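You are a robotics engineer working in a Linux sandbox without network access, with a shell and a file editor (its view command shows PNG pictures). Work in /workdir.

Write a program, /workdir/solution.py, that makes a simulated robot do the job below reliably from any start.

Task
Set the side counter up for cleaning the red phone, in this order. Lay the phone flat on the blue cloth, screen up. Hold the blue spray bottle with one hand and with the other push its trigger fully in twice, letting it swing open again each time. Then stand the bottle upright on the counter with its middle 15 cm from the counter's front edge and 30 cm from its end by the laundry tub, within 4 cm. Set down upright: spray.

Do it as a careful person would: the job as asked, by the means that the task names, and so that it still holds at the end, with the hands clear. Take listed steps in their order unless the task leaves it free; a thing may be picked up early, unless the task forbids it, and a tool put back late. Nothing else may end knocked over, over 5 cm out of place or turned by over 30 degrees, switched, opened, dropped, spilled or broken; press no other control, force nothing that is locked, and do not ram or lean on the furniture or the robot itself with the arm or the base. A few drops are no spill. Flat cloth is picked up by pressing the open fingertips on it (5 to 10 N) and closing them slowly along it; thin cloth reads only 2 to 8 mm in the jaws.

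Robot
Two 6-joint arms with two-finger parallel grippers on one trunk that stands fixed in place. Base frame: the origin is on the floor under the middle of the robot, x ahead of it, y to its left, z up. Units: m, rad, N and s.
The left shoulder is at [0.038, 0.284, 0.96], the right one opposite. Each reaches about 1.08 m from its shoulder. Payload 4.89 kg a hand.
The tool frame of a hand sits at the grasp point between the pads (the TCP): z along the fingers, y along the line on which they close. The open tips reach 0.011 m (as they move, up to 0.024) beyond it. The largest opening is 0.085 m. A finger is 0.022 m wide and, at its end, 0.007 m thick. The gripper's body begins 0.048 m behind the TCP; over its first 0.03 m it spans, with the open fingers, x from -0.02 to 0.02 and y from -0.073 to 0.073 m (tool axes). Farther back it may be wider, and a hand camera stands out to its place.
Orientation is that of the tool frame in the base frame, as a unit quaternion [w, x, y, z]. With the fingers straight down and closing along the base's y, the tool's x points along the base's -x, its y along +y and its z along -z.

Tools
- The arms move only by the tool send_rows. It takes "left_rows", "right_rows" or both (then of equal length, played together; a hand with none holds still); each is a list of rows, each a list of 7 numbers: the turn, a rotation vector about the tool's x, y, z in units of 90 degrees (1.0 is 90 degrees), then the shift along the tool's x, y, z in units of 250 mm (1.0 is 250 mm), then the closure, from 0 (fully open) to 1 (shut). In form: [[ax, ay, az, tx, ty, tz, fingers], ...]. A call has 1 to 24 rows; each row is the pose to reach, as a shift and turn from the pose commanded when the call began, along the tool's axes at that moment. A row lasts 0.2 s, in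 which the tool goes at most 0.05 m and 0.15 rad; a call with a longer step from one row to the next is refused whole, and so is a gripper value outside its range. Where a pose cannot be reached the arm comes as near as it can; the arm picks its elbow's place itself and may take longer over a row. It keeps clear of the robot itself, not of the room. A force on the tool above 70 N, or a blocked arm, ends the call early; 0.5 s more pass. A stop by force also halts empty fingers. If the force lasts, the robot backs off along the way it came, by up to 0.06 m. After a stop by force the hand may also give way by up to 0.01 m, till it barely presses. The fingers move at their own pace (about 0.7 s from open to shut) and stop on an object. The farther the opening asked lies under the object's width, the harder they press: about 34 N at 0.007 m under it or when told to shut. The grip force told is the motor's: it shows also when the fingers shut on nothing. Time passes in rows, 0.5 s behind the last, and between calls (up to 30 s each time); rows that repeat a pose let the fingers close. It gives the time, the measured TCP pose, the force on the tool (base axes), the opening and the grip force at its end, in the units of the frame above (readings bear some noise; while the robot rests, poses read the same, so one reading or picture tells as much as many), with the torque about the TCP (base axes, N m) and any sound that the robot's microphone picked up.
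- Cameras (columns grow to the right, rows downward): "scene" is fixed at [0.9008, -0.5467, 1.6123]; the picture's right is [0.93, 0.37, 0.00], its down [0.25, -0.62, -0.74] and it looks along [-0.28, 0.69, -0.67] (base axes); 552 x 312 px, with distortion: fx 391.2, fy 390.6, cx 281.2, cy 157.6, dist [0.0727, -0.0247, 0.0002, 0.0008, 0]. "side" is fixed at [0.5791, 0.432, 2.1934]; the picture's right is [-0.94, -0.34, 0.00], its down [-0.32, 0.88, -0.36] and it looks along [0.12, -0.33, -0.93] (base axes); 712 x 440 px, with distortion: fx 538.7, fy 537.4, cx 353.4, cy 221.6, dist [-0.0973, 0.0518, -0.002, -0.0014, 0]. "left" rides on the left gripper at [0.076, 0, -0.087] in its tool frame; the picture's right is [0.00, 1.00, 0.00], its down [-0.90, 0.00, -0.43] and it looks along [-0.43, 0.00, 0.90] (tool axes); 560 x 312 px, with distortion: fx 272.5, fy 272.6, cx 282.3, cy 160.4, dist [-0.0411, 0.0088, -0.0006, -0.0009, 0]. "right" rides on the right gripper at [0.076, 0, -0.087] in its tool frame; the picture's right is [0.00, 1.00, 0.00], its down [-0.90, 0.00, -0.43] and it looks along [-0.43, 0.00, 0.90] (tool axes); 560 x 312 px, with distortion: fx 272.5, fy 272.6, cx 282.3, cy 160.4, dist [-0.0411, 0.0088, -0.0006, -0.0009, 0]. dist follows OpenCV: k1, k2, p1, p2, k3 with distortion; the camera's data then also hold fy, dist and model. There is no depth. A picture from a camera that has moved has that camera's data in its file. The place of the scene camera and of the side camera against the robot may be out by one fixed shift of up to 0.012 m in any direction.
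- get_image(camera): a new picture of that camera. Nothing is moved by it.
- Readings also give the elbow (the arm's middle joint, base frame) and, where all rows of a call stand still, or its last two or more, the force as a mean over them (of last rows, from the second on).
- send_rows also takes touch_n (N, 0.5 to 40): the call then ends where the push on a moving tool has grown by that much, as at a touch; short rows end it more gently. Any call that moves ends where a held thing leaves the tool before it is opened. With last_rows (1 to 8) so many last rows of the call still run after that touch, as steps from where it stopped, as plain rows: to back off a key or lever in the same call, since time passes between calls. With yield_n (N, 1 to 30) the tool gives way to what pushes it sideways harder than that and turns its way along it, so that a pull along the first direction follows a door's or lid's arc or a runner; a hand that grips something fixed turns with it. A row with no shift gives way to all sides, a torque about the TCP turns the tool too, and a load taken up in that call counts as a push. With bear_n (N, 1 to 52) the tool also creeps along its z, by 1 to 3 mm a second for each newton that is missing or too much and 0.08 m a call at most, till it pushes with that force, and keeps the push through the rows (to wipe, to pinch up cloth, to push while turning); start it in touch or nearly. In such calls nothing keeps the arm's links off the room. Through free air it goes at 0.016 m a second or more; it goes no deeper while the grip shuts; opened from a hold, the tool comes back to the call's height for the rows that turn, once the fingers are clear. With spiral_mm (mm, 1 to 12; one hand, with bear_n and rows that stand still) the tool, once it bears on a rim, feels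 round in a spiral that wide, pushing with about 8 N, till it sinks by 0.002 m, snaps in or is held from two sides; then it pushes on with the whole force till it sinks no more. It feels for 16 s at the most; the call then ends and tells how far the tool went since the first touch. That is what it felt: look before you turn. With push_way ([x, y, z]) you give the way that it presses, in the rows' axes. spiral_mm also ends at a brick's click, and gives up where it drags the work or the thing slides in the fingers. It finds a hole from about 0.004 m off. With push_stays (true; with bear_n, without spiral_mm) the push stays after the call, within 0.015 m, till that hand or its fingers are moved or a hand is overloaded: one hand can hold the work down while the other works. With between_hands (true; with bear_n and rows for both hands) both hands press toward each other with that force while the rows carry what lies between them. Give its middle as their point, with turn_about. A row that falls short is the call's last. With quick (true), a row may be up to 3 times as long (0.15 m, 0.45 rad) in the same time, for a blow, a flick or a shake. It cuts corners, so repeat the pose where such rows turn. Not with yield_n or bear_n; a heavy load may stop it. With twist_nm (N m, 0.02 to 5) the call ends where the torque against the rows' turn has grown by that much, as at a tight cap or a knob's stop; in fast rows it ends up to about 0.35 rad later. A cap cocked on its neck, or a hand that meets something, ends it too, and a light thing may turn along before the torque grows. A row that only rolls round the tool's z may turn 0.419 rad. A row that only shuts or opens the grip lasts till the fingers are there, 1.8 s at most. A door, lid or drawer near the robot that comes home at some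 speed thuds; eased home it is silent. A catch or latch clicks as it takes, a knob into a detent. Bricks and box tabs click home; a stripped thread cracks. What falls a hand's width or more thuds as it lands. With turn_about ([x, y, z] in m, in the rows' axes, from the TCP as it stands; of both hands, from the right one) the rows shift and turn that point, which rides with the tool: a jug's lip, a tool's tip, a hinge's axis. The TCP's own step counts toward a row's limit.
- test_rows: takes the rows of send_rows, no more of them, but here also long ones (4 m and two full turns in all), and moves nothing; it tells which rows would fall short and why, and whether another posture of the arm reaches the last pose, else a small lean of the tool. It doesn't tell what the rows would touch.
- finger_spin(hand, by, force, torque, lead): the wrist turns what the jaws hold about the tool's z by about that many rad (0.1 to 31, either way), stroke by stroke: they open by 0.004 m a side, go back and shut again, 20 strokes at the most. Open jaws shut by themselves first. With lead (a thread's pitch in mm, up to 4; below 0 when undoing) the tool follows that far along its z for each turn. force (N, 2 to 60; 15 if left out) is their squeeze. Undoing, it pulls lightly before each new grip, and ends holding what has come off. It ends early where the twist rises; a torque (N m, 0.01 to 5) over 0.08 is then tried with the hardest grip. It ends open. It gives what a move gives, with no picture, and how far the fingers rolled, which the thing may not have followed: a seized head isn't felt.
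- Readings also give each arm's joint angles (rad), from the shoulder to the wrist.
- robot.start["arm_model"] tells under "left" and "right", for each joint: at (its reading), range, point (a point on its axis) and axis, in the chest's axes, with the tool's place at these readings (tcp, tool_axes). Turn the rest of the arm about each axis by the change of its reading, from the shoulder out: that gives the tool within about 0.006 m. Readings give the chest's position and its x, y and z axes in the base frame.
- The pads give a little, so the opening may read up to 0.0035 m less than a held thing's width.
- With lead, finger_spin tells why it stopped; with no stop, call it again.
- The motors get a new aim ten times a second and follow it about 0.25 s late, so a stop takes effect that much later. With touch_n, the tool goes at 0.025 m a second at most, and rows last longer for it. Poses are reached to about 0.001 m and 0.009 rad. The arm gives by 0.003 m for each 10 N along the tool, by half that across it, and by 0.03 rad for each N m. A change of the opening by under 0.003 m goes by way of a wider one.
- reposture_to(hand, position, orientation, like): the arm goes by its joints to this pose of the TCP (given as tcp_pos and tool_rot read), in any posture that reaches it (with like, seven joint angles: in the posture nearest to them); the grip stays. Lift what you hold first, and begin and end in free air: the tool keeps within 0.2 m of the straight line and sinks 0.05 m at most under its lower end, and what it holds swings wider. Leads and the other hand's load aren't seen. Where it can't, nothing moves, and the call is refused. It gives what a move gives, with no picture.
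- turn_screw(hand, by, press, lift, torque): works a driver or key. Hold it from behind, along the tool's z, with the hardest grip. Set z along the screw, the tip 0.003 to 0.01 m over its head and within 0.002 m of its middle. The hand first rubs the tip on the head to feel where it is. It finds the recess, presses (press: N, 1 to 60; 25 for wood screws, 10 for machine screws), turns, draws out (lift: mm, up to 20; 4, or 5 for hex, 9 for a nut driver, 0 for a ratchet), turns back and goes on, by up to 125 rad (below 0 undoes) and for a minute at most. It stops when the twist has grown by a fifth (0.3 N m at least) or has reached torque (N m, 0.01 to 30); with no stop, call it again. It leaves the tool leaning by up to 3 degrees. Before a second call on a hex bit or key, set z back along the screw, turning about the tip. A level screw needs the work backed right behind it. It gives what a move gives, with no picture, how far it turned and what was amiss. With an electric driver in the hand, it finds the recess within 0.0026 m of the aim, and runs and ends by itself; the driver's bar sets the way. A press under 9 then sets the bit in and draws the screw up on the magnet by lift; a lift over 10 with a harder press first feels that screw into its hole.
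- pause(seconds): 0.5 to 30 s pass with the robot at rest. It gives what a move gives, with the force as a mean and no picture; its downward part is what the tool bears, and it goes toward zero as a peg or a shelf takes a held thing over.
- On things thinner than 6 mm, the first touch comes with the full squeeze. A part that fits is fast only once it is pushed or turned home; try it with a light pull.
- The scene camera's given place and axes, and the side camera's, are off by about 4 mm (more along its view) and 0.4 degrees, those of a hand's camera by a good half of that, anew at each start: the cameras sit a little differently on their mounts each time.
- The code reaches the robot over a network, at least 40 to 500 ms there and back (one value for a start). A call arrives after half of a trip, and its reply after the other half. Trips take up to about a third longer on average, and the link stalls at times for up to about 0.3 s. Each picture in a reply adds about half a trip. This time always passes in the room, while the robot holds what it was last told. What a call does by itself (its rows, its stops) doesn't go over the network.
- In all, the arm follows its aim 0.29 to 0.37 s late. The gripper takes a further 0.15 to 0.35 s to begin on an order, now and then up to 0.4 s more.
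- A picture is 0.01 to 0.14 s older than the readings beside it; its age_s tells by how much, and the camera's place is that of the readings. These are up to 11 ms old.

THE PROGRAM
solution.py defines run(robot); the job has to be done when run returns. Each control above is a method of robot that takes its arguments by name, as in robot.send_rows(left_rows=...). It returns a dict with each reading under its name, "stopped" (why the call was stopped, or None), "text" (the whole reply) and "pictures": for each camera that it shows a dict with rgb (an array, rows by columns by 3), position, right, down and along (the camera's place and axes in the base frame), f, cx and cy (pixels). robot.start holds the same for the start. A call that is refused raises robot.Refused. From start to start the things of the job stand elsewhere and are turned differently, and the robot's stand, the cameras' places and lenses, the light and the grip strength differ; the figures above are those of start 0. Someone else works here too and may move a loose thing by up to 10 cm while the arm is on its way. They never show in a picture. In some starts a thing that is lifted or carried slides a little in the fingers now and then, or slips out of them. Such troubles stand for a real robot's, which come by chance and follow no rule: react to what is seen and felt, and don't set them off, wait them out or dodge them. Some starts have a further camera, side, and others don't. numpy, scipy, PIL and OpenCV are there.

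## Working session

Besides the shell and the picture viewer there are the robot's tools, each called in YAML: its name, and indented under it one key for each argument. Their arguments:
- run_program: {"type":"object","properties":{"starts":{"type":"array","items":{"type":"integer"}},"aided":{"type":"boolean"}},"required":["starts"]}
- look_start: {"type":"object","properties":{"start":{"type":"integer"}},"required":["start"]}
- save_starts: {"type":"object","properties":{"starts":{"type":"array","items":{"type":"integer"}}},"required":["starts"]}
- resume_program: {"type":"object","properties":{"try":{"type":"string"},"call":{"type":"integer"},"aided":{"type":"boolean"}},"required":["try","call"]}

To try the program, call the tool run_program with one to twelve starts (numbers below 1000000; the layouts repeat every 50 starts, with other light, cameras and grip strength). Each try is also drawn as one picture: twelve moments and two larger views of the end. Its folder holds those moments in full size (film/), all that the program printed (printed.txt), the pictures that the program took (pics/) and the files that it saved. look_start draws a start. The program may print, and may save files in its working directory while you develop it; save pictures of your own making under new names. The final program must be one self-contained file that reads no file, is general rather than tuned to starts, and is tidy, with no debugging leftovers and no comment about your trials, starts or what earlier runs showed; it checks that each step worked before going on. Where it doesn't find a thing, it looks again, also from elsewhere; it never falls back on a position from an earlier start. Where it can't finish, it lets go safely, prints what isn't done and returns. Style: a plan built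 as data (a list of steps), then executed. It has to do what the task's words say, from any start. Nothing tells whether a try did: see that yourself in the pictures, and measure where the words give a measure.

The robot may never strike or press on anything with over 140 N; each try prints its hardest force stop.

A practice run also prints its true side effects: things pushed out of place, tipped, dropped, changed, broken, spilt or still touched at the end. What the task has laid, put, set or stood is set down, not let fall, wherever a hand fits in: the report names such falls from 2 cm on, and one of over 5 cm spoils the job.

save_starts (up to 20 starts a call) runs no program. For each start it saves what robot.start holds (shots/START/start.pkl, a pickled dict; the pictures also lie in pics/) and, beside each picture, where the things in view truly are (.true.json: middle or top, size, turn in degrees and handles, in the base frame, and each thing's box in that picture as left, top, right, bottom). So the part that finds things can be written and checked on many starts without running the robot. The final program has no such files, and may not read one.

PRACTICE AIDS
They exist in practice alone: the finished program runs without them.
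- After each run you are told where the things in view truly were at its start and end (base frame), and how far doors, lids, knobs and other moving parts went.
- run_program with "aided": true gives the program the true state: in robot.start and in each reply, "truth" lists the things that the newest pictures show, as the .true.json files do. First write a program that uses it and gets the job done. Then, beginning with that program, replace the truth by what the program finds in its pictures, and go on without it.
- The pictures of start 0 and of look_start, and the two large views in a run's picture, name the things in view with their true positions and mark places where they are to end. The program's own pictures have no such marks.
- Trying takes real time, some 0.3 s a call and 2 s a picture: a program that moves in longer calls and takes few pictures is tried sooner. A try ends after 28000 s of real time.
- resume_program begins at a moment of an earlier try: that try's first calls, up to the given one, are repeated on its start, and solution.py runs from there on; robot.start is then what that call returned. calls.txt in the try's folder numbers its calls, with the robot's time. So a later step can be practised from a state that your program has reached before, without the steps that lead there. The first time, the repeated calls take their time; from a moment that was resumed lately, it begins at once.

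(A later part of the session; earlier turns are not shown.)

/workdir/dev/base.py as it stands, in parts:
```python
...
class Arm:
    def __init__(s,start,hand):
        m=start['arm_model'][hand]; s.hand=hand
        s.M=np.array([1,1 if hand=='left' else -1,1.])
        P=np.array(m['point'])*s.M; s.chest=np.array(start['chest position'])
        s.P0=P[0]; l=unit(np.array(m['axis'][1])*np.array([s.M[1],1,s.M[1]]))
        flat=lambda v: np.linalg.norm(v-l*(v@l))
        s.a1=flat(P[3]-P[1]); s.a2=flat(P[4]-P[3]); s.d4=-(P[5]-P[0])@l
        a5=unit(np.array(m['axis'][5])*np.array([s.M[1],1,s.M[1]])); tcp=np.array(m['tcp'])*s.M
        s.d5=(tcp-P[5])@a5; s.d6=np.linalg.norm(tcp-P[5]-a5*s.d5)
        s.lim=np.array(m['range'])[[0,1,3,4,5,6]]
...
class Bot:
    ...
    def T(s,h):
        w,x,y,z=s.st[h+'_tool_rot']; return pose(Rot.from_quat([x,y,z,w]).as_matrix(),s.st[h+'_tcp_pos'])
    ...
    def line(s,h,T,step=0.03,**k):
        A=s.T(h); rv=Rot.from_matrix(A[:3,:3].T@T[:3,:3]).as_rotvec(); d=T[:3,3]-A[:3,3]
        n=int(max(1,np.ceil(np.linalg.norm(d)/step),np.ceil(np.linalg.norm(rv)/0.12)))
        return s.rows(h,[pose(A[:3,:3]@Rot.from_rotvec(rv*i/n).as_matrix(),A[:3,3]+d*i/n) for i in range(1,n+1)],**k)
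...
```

View /workdir/dev/m1.png

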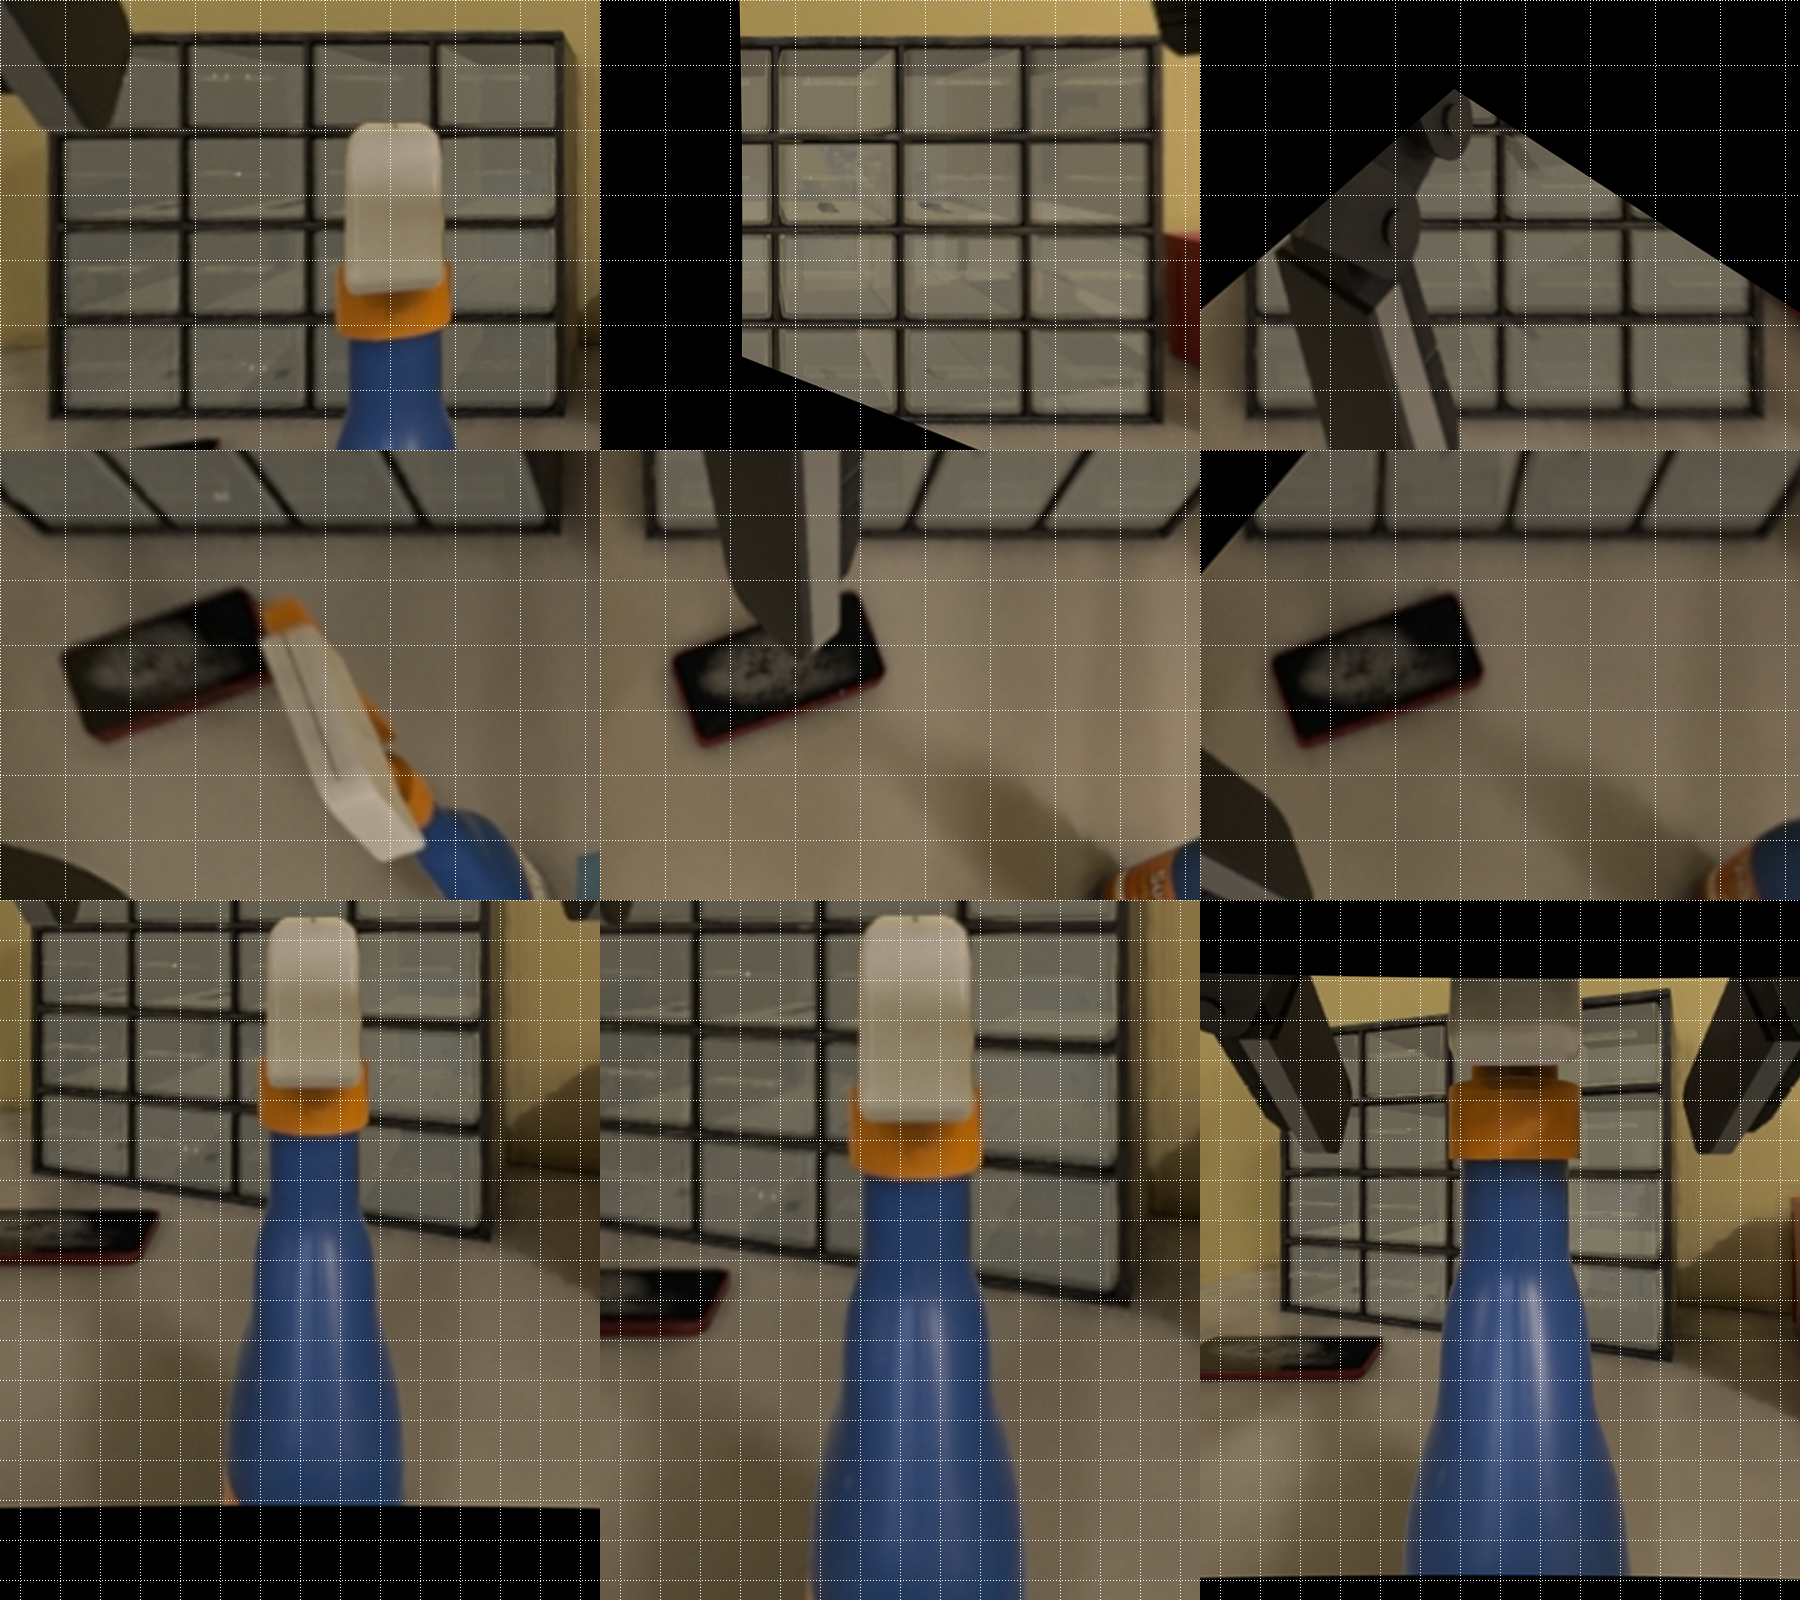

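```bash
cd /workdir; mkdir -p src; cat > src/p1.py <<'E'
"""Set the side counter up for cleaning the phone.

The job is the list PLAN at the end of this file.  Lengths are in m, angles in rad, forces in N.
A pose is a 4 x 4 matrix in the base frame; a place is (x, y, z, yaw) of a thing that stands level.
"""
from collections import namedtuple
from itertools import product

import cv2
import numpy as np
from scipy.optimize import minimize
from scipy.sparse.csgraph import dijkstra
from scipy.spatial.transform import Rotation

HANDS = ("left", "right")
OTHER = {"left": "right", "right": "left"}
SIDE = {"left": 1, "right": -1}
UP = np.array([0.0, 0.0, 1.0])
deg = np.radians

# What the task asks for.
STROKES = 2
FROM_FRONT, FROM_END, GOAL_TOLERANCE = 0.15, 0.30, 0.04

# The things.  Phone: x along it.  Bottle: x toward the nozzle, origin under the neck.
PHONE_SIZE = np.array([0.153, 0.073, 0.008])
CLOTH_WIDTH, CLOTH_THICK = 0.138, 0.002
BOTTLE_MIDDLE = 0.005
NECK_HEIGHT, NECK_WIDTH = 0.147, 0.026
COLLAR_HEIGHT, COLLAR_WIDTH = 0.171, 0.033
TRIGGER_PIVOT = np.array([0.0365, 0.0, 0.203])
TRIGGER_KNEE = np.array([0.047, 0.0, 0.171])
TRIGGER_SWING = deg(20)

# The gripper, and its camera in the tool frame.
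FULL_OPEN = 0.085
EYE_AT, EYE_WAY = np.array([0.076, 0.0, -0.087]), np.array([-0.43, 0.0, 0.90])

# Space to keep out of, as (low, high) corners from the counter's front corner by the tub.
KEEP_OUT = [
    ((-0.01, -1.12, -1.0), (0.6, 0.7, 0.0)),      # counter and tub
    ((0.417, -0.595, 0.0), (0.6, -0.19, 0.302)),  # parts cabinet
    ((0.32, -1.07, 0.0), (0.6, -0.69, 0.135)),    # bins
    ((0.04, -0.155, 0.0), (0.42, 0.04, 0.15)),    # the strip where the clear jug stands
    ((0.0, -1.12, 0.0), (0.32, -0.88, 0.02)),     # small tools at the far end
    ((0.6, -2.0, -1.0), (1.0, 2.0, 2.0)),         # wall
]


class Setback(Exception):
    """A step did not go as planned; the executor makes all safe and tries again."""


# ---------------------------------------------------------------- geometry

def unit(v):
    return np.asarray(v, float) / np.linalg.norm(v, axis=-1, keepdims=True)


def dot(a, b):
    return np.sum(a * b, axis=-1)


def wrap(angle):
    return (angle + np.pi) % (2 * np.pi) - np.pi


def heading(angle):
    return np.stack([np.cos(angle), np.sin(angle), np.zeros_like(angle, float)], -1)


def pose(axes, origin):
    out = np.zeros(np.broadcast_shapes(np.shape(axes)[:-2], np.shape(origin)[:-1]) + (4, 4))
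    out[..., :3, :3], out[..., :3, 3], out[..., 3, 3] = axes, origin, 1
    return out


def frame(z, x, origin):
    """The pose with this z axis whose x axis comes nearest to x."""
    z = unit(z)
    x = unit(x - z * dot(x, z)[..., None])
    return pose(np.stack([x, np.cross(z, x), z], -1), origin)


def placed(place):
    place = np.asarray(place, float)
    x = heading(place[..., 3])
    return frame(np.broadcast_to(UP, x.shape), x, place[..., :3])


def place_of(at):
    return np.append(at[:3, 3], np.arctan2(at[1, 0], at[0, 0]))


def aimed(head, pitch, point):
    """A tool pose that points along a heading, pitched down, and closes on a level line."""
    way = heading(head)
    return frame(way * np.cos(pitch) - UP * np.sin(pitch), -way * np.sin(pitch) - UP * np.cos(pitch), point)


def shifted(at, shift):
    return pose(at[..., :3, :3], at[..., :3, 3] + shift)


def backed(at, distance):
    return shifted(at, -distance * at[..., :3, 2])


def moved(at, points):
    return points @ np.swapaxes(at[..., :3, :3], -1, -2) + at[..., None, :3, 3]


def turn_between(a, b):
    return Rotation.from_matrix(a[:3, :3].T @ b[:3, :3]).as_rotvec()


def straight(a, b, step):
    """Poses from a (left out) to b, at most step apart and turning in proportion."""
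    turn, shift = turn_between(a, b), b[:3, 3] - a[:3, 3]
    count = int(max(np.linalg.norm(shift), np.linalg.norm(turn) / 4) / step) + 1
    part = np.arange(1, count + 1)[:, None] / count
    return pose(a[:3, :3] @ Rotation.from_rotvec(turn * part).as_matrix(), a[:3, 3] + shift * part)


def box(at, low, high):
    low, high = np.array(low), np.array(high)
    return np.linalg.inv(at @ pose(np.eye(3), (low + high) / 2)), (high - low) / 2


def outside(points, block):
    """How far points lie outside a box (below 0: inside)."""
    over = np.abs(points @ block[0][:3, :3].T + block[0][:3, 3]) - block[1]
    return np.linalg.norm(np.maximum(over, 0), axis=-1) + np.minimum(over.max(-1), 0)


def beads(a, b, radius, count):
    """Balls (x, y, z, radius) strung from a to b."""
    a, b = np.asarray(a, float)[..., None, :], np.asarray(b, float)[..., None, :]
    centres = a + (b - a) * np.linspace(0, 1, count)[:, None]
    return np.concatenate([centres, np.full(centres.shape[:-1] + (1,), radius)], -1)


def balls_moved(at, balls):
    centres = moved(at, balls[:, :3])
    return np.concatenate([centres, np.broadcast_to(balls[:, 3:], centres.shape[:-1] + (1,))], -1)


def balls_apart(a, b):
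    square = dot(a[..., :3], a[..., :3])[..., None] + dot(b[..., :3], b[..., :3])[..., None, :] \
        - 2 * a[..., :3] @ np.swapaxes(b[..., :3], -1, -2)
    return (np.sqrt(np.abs(square)) - a[..., 3:] - b[..., None, :, 3]).min((-2, -1))


# ---------------------------------------------------------------- shapes

def tip_reach(opening):
    """How far the fingertips stand beyond the TCP: they swing forward as they close."""
    link, pivot = 0.0572, 0.005
    forward = lambda width: np.sqrt(link ** 2 - (width / 2 - pivot) ** 2)
    return 0.011 + forward(opening) - forward(FULL_OPEN)


PALM_BALLS = np.vstack([beads((0, 0, -0.25), (0, 0, -0.1), 0.043, 6),
                        beads((0, -0.04, -0.072), (0, 0.04, -0.072), 0.028, 3),
                        beads((-0.04, 0, -0.112), (-0.04, 0, -0.093), 0.028, 2),
                        [(0.078, 0, -0.1, 0.026)]])


def finger_balls(opening):
    y, tip = opening / 2, tip_reach(opening)
    return np.array([(0, side * (y + out), tip - back, radius) for side in (1, -1)
                     for out, back, radius in ((0.003, 0.009, 0.012), (0.004, 0.026, 0.013), (0.008, 0.05, 0.021))])


def gripper_boxes(opening):
    """The gripper in its tool frame, finer than its balls; the first four boxes are the pads."""
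    y, tip = opening / 2, tip_reach(opening)
    finger = [((-0.011, y, tip - 0.008), (0.011, y + 0.008, tip)),
              ((-0.011, y, tip - 0.038), (0.011, y + 0.014, tip - 0.008)),
              ((-0.0175, min(y + 0.002, 0.025), -0.05), (0.0175, y + 0.03, tip - 0.038))]
    body = [((-0.02, -0.073, -0.08), (0.02, 0.073, -0.048)), ((-0.06, -0.04, -0.2), (0.04, 0.04, -0.078)),
            ((0.06, -0.016, -0.122), (0.095, 0.016, -0.078))]
    return [box(np.diag([side, side, 1, 1]), *part) for part in finger for side in (1, -1)] \
        + [box(np.eye(4), *part) for part in body]


def band(low, high):
    """A convex part between two oval rings, each given as (z, half length, half width)."""
    angle = np.linspace(0, 2 * np.pi, 24, endpoint=False)
    return np.vstack([heading(angle) * (length, width, 0) + z * UP for z, length, width in (low, high)])


def slab(outline, width):
    """A convex part: an outline of (x, z) points drawn out along y."""
    return np.array([(x, y, z) for x, z in outline for y in (-width / 2, width / 2)])


def bottle_parts(swing=0.0):
    """The bottle as convex parts, (colour, corners), with its trigger pushed in by an angle."""
    body = [(0.0, 0.038, 0.024), (0.006, 0.04, 0.026), (0.066, 0.04, 0.026), (0.08, 0.0395, 0.0255),
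            (0.095, 0.034, 0.0235), (0.12, 0.021, 0.017), (0.137, 0.013, 0.013), (0.162, 0.013, 0.013)]
    trigger = [slab([(0.033, 0.2), (0.04, 0.2), (0.047, 0.171), (0.04, 0.171)], 0.013),
               slab([(0.04, 0.171), (0.047, 0.171), (0.0435, 0.155), (0.038, 0.155)], 0.013)]
    hinge = Rotation.from_rotvec([0, swing, 0])
    return [("label" if high[0] < 0.07 else "blue", band(low, high)) for low, high in zip(body, body[1:])] + [
        ("orange", band((0.162, 0.0165, 0.0165), (0.182, 0.0165, 0.0165))),
        ("orange", band((0.182, 0.0105, 0.0105), (0.194, 0.0105, 0.0105))),
        ("white", slab([(-0.041, 0.183), (-0.035, 0.181), (-0.018, 0.192), (-0.018, 0.221), (-0.031, 0.218)], 0.024)),
        ("white", slab([(-0.018, 0.192), (0.012, 0.194), (0.044, 0.202), (0.044, 0.224), (-0.018, 0.221)], 0.024)),
        ("orange", slab([(0.044, 0.206), (0.058, 0.206), (0.058, 0.221), (0.044, 0.221)], 0.015)),
    ] + [("orange", hinge.apply(part - TRIGGER_PIVOT) + TRIGGER_PIVOT) for part in trigger]


def skin(corners):
    """Points over a band or slab, from its corners."""
    others = corners[len(corners) // 2:][None] if len(corners) > 12 else corners[None]
    if len(corners) > 12:
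        return beads(corners[:len(corners) // 2], others[0], 0, 6)[..., :3].reshape(-1, 3)
    return beads(corners[:, None], others, 0, 9)[..., :3].reshape(-1, 3)


Grip = namedtuple("Grip", "pose opening width cost")   # pose: of the tool, in the thing's frame
Shape = namedtuple("Shape", "balls blocks")            # as a load, and as something in the way

SHAPES = {
    "phone": Shape(np.vstack([beads((-0.06, y, 0.004), (0.06, y, 0.004), 0.022, 5) for y in (-0.02, 0.02)]),
                   [((-0.08, -0.04, 0), (0.08, 0.04, 0.045))]),
    "bottle": Shape(np.vstack([beads((x, 0, 0.025), (x, 0, 0.085), 0.027, 3) for x in (-0.015, 0.015)]
                              + [beads((0, 0, 0.12), (0, 0, 0.17), 0.022, 3), [(0.042, 0, 0.167, 0.013)],
                                 beads((-0.028, 0, 0.205), (0.046, 0, 0.21), 0.018, 4)]),
                    [((-0.04, -0.026, 0), (0.04, 0.026, 0.11)), ((-0.026, -0.02, 0.11), (0.026, 0.02, 0.16)),
                     ((-0.041, -0.017, 0.153), (0.059, 0.017, 0.225))]),
}


def phone_grips():
    """Across the phone's width, leaning along its length, the lowest finger corner just off the counter."""
    grips = []
    for head, lean in product((0, np.pi), deg(np.arange(-48, 49, 6))):
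        tips = heading(head) * 0.014 * np.sin(lean) + UP * (0.001 + 0.011 * abs(np.sin(lean)))
        grips.append(Grip(backed(aimed(head, np.pi / 2 - lean, tips), tip_reach(PHONE_SIZE[1])),
                          FULL_OPEN, PHONE_SIZE[1], 2.5 * lean ** 2))
    return grips


def bottle_grips(heads, pitches, height, width, lead, cost):
    """Grips round the bottle's axis whose fingers get in and close clear of its head and trigger."""
    points = np.vstack([skin(corners) for _, corners in bottle_parts()])
    off_axis = np.hypot(points[:, 0], points[:, 1]) > 0.022
    grips = []
    for head, pitch in product(heads, pitches):
        at = backed(aimed(head, pitch, height * UP), lead)
        local = moved(np.linalg.inv(at), points)
        way_in = np.vstack([local + back * UP for back in (0, 0.01, 0.02, 0.035)])
        shut = min(outside(local[off_axis], block).min() for block in gripper_boxes(width)[4:])
        pads = min(outside(local[off_axis], block).min() for block in gripper_boxes(width)[:4])
        room, opening = max((min(outside(way_in, block).min() for block in gripper_boxes(opening)), opening)
                            for opening in (0.044, 0.056, 0.07, FULL_OPEN))
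        if min(room, shut) > 0.003 and pads > 0.001:
            grips.append(Grip(at, opening, width, cost(head, pitch) + (0.004 / room) ** 2))
    return grips


# ---------------------------------------------------------------- arms and routes

class Arm:
    """Closed-form kinematics of one arm, elbow up; the right arm is worked out as a mirrored left one."""

    def __init__(self, start, hand):
        model = start["arm_model"][hand]
        self.mirror = np.array([1.0, SIDE[hand], 1.0])
        self.chest = np.array(start["chest position"])
        points, tcp = np.array(model["point"]) * self.mirror, np.array(model["tcp"]) * self.mirror
        axes = np.array(model["axis"]) * self.mirror * SIDE[hand]
        across, wrist = unit(axes[1]), unit(axes[5])
        length = lambda v, axis: np.linalg.norm(v - axis * (v @ axis))
        self.root = points[0]
        self.upper, self.fore = length(points[3] - points[1], across), length(points[4] - points[3], across)
        self.inset = (points[0] - points[5]) @ across
        self.link, self.hand = (tcp - points[5]) @ wrist, length(tcp - points[5], wrist)
        self.low, self.high = np.delete(model["range"], 2, axis=0).T + [[0.05], [-0.05]]
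        self.low[[2, 4]], self.high[4] = 0.2, np.pi - 0.2

    def joints(self, at):
        """Joint angles for tool poses; NaN out of reach, near a limit or near a singular posture."""
        axes = at[..., :3, :3] * np.outer(self.mirror, self.mirror)
        x, z = axes[..., 0], axes[..., 2]
        wrist = (at[..., :3, 3] - self.chest) * self.mirror - self.root - self.hand * z
        with np.errstate(invalid="ignore", divide="ignore"):
            swing = np.arctan2(wrist[..., 1], wrist[..., 0]) \
                + np.arcsin(self.inset / np.hypot(wrist[..., 0], wrist[..., 1]))
            ahead, across = heading(swing), heading(swing + np.pi / 2)
            bend = np.arccos(-dot(z, across))
            link = unit(np.cross(z, across))
            end = wrist - self.link * link
            out, up = dot(end, ahead), end[..., 2]
            elbow = np.arccos((out ** 2 + up ** 2 - self.upper ** 2 - self.fore ** 2) / (2 * self.upper * self.fore))
            lift = np.arctan2(out, up) - np.arctan2(self.fore * np.sin(elbow), self.upper + self.fore * np.cos(elbow))
            pitch = (lift + elbow - np.arctan2(-link[..., 2], dot(link, ahead)) - self.low[3]) % (2 * np.pi)
            roll = np.arctan2(dot(x, np.cross(z, link)), -dot(x, link))
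        q = np.stack([-swing, lift, elbow, pitch + self.low[3], bend, roll], -1)
        return np.where(((q > self.low) & (q < self.high)).all(-1, keepdims=True), q, np.nan)

    def shape(self, q):
        """The tool's pose and balls along the arm (upper arm first) for joint angles."""
        ahead, across = heading(-q[..., 0]), heading(np.pi / 2 - q[..., 0])
        lean = lambda angle: np.sin(angle)[..., None] * ahead + np.cos(angle)[..., None] * UP
        elbow = self.root + self.upper * lean(q[..., 1])
        end = elbow + self.fore * lean(q[..., 1] + q[..., 2])
        pitch = q[..., 1] + q[..., 2] - q[..., 3]
        link, inner = lean(pitch + np.pi / 2), end - self.inset * across
        z = -np.sin(q[..., 4:5]) * lean(pitch) - np.cos(q[..., 4:5]) * across
        x = np.sin(q[..., 5:]) * np.cross(z, link) - np.cos(q[..., 5:]) * link
        tcp = inner + self.link * link + self.hand * z
        balls = np.concatenate([beads(self.root - 0.138 * across, elbow - 0.138 * across, 0.06, 6),
                                beads(elbow, end, 0.05, 8), beads(end + 0.015 * across, inner, 0.047, 4),
                                beads(inner - 0.015 * link, inner + self.link * link, 0.045, 3)], -2)
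        balls[..., :3] = balls[..., :3] * self.mirror + self.chest
        return frame(z * self.mirror, x * self.mirror, tcp * self.mirror + self.chest), balls

    def balls(self, q, opening):
        tool, links = self.shape(q)
        return np.concatenate([links, balls_moved(tool, np.vstack([PALM_BALLS, finger_balls(opening)]))], -2)


class Space:
    """The room one arm has: among boxes (the counter first), the other arm and its own links."""

    def __init__(self, arm, blocks, other, opening, load=None):
        self.arm, self.blocks, self.other, self.opening, self.load = arm, blocks, other, opening, load

    def gap(self, q, touching=False):
        """The least clearance at each posture; with touching, fingers and load may meet the counter."""
        q = np.asarray(q)
        out, good = np.full(q.shape[:-1], -1.0), np.isfinite(q).all(-1)
        body = self.arm.balls(q[good], self.opening)
        solid = body.shape[-2] - 6 * touching
        every = body if self.load is None else np.concatenate(
            [body, balls_moved(self.arm.shape(q[good])[0], self.load)], -2)
        gaps = [(outside(balls[..., :3], block) - balls[..., 3]).min(-1)
                for block, balls in zip(self.blocks, [body[:, :solid]] + [every] * len(self.blocks))]
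        gaps.append(3 * balls_apart(body[:, :17], body[:, 26:]))
        if self.other is not None:
            gaps.append(balls_apart(every, self.other))
        out[good] = np.min(gaps, axis=0)
        return out

    def cost(self, at, touching=False):
        """How awkward and tight tool poses are; infinite where they cannot be taken."""
        q = self.arm.joints(at)
        gap = self.gap(q, touching)
        return np.where(gap > 0.002, strain(q) + 2 * short_of(gap, 0.04), np.inf)


def short_of(value, enough):
    return (np.maximum(enough - value, 0) / enough) ** 2


def strain(q):
    return 2 * short_of(q[..., 2], 0.9) + 3 * short_of(np.sin(q[..., 4]), 0.65) \
        + short_of(np.pi - np.abs(q[..., 5]), 0.7)


def route(start, goal, stops, weights, judge, turning=()):
    """The cheapest way by straight legs over some of the stops, as close-set points, or None.

    judge gives each point's extra cost, infinite where it is barred; turning lists the angles that wrap.
    """
    def step(a, b):
        out = b - a
        out[..., turning] = wrap(out[..., turning])
        return out

    def leg(a, b):
        count = int(np.linalg.norm(step(a, b) * weights) / 0.008) + 2
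        return a + step(a, b) * np.linspace(0, 1, count)[:, None]

    turning = list(turning)
    length = lambda a, b: np.linalg.norm(step(a, b) * weights, axis=-1)
    extra = judge(stops, False)
    worth = length(start, stops) + length(stops, goal) + 0.1 * extra
    order = np.argsort(worth)[:np.isfinite(worth).sum()]
    nodes = np.vstack([start, goal, stops[order[:20]], stops[order[20:][::max(len(order) // 40, 1)]]])
    costs = length(nodes[:, None], nodes[None]) + 0.02
    known = np.zeros(costs.shape, bool)
    for _ in range(500):
        total, before = dijkstra(costs, indices=0, return_predecessors=True)
        if not np.isfinite(total[1]):
            return None
        path = [1]
        while path[0]:
            path.insert(0, before[path[0]])
        legs = list(zip(path, path[1:]))
        if all(known[pair] for pair in legs):
            return np.vstack([leg(nodes[a], nodes[b])[1:] for a, b in legs])
        for a, b in legs:
            if not known[a, b]:
                costs[a, b] = costs[b, a] = costs[a, b] * (1 + judge(leg(nodes[a], nodes[b]), True).mean())
                known[a, b] = known[b, a] = True
    return None


def free_route(space, start, goal):
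    """Tool poses for an empty hand's way between two postures, or None."""
    random = np.random.default_rng(0)
    stops = start + (goal - start) * random.random((400, 1)) \
        + random.normal(size=(400, 6)) * random.uniform(0.1, 0.6, (400, 1))
    stops = np.clip(stops, space.arm.low + 0.1, space.arm.high - 0.1)
    least = min(0.02, space.gap([start, goal]).min() - 0.003)

    def judge(q, _):
        gap = space.gap(q)
        ahead = space.arm.shape(q)[0][:, 0, 3] > 0.3
        return np.where((gap > least) & ahead, 4 * short_of(gap, 0.08), np.inf)

    way = route(start, goal, stops, np.array([0.7, 0.7, 0.5, 0.25, 0.25, 0.1]), judge)
    return None if way is None else space.arm.shape(way)[0]


def carry_route(space, grip, start, goal, counter):
    """Tool poses that take a held thing, level and low over the counter, from place to place, or None."""
    random = np.random.default_rng(0)
    stops = start + (goal - start) * random.random((600, 1))
    stops[:, :2] += random.normal(size=(600, 2)) * random.uniform(0.02, 0.15, (600, 1))
    stops[:, 2] += random.choice([0, 0, 0.02, 0.04], 600)
    stops[:, 3] = start[3] + wrap(goal[3] - start[3]) * random.random(600) \
        + random.normal(size=600) * random.choice([0.3, 0.8, 2.0], 600)
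    ends = np.array([start, goal])
    inward = lambda places: moved(np.linalg.inv(counter), places[:, :3])[:, 0]
    least = min(0.012, space.gap(space.arm.joints(placed(ends) @ grip), True).min() - 0.003)
    brink = min(0.04, inward(ends).min() - 0.003)

    def judge(places, in_a_row):
        q = space.arm.joints(placed(places) @ grip)
        gap = space.gap(q, True)
        smooth = not in_a_row or np.abs(np.diff(q, axis=0)).max() < 0.4
        extra = 5 * short_of(gap, 0.04) + 0.5 * strain(q) + 3 * short_of(inward(places), 0.1) \
            + 15 * np.maximum(places[:, 2] - ends[:, 2].max(), 0)
        return np.where((gap > least) & (inward(places) > brink) & smooth, extra, np.inf)

    way = route(start, goal, stops, np.array([1, 1, 1, 0.15]), judge, turning=[3])
    return None if way is None else placed(way) @ grip

E
cat > dev/t6.py <<'E'
import sys,pickle,time; sys.path.insert(0,'src')
from p1 import *
np.set_printoptions(precision=4,suppress=True)
s=pickle.load(open('shots/2/start.pkl','rb'))
for h in HANDS:
    a=Arm(s,h); q=np.delete(s[h+'_joint angles'],2); T,B=a.shape(q); print(T[:3,3],s[h+'_tcp_pos'],a.joints(T),q,B.shape,a.balls(q,0.085).shape)
    Q=np.random.uniform(a.low,a.high,(1000,6)); Q[:,0]*=0.4; Q[:,1]=np.abs(Q[:,1])*0.5; Q[:,2]=np.minimum(Q[:,2],1.8); print(np.nanpercentile(np.abs(a.joints(a.shape(Q)[0])-Q).max(1),[50,90,99]))
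t=time.time()
pts=np.vstack([skin(c) for _,c in bottle_parts()]); print(len(pts))
def tab(heads,pitches,h,w,lead):
    for p in pitches:
        row=[]
        for a in heads:
            g=bottle_grips([deg(a)],[deg(p)],h,w,lead,lambda a,b:0)
            row.append(f'{a}:{g[0].opening*1000:.0f}/{4/np.sqrt(g[0].cost):.0f}' if g else f'{a}:-')
        print(p,' '.join(row))
print('collar'); tab([0,8,16,24],[20,30,40,50,60,70,80,90,100,110],COLLAR_HEIGHT,COLLAR_WIDTH,0.013)
print('neck'); tab(range(0,181,15),[10,15,20,25,30,35],NECK_HEIGHT,NECK_WIDTH,0.012)
print(time.time()-t)
E
python3 dev/t6.py
```

```text
[0.6143 0.462  1.1505] [0.6143, 0.4624, 1.1503] [-0.319  0.112  1.433  1.545  1.571 -0.319] [-0.319  0.112  1.433  1.545  1.571 -0.319] (21, 4) (39, 4)
[0. 0. 0.]
[ 0.4679 -0.0759  1.1948] [0.4682, -0.0758, 1.1943] [0.447 0.066 1.37  1.436 1.571 0.447] [0.447 0.066 1.37  1.436 1.571 0.447] (21, 4) (39, 4)
[0. 0. 0.]
4824
collar
20 0:85/13 8:- 16:- 24:-
30 0:85/12 8:- 16:- 24:-
40 0:85/7 8:- 16:- 24:-
50 0:85/5 8:- 16:- 24:-
60 0:85/5 8:- 16:- 24:-
70 0:85/6 8:- 16:- 24:-
80 0:85/9 8:- 16:- 24:-
90 0:85/9 8:85/9 16:- 24:-
100 0:85/5 8:- 16:- 24:-
110 0:- 8:- 16:- 24:-
neck
10 0:85/16 15:85/12 30:85/12 45:85/12 60:85/12 75:85/4 90:- 105:- 120:- 135:- 150:- 165:- 180:85/10
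15 0:85/12 15:85/8 30:85/9 45:85/8 60:85/9 75:85/3 90:- 105:- 120:- 135:- 150:- 165:- 180:85/8
20 0:85/9 15:85/5 30:85/5 45:85/5 60:85/5 75:- 90:- 105:- 120:- 135:- 150:- 165:- 180:85/6
25 0:- 15:- 30:- 45:- 60:- 75:- 90:- 105:- 120:- 135:- 150:- 165:- 180:85/4
30 0:- 15:- 30:- 45:- 60:- 75:- 90:- 105:- 120:- 135:- 150:- 165:- 180:-
35 0:- 15:- 30:- 45:- 60:- 75:- 90:- 105:- 120:- 135:- 150:- 165:- 180:-
18.033124208450317
```

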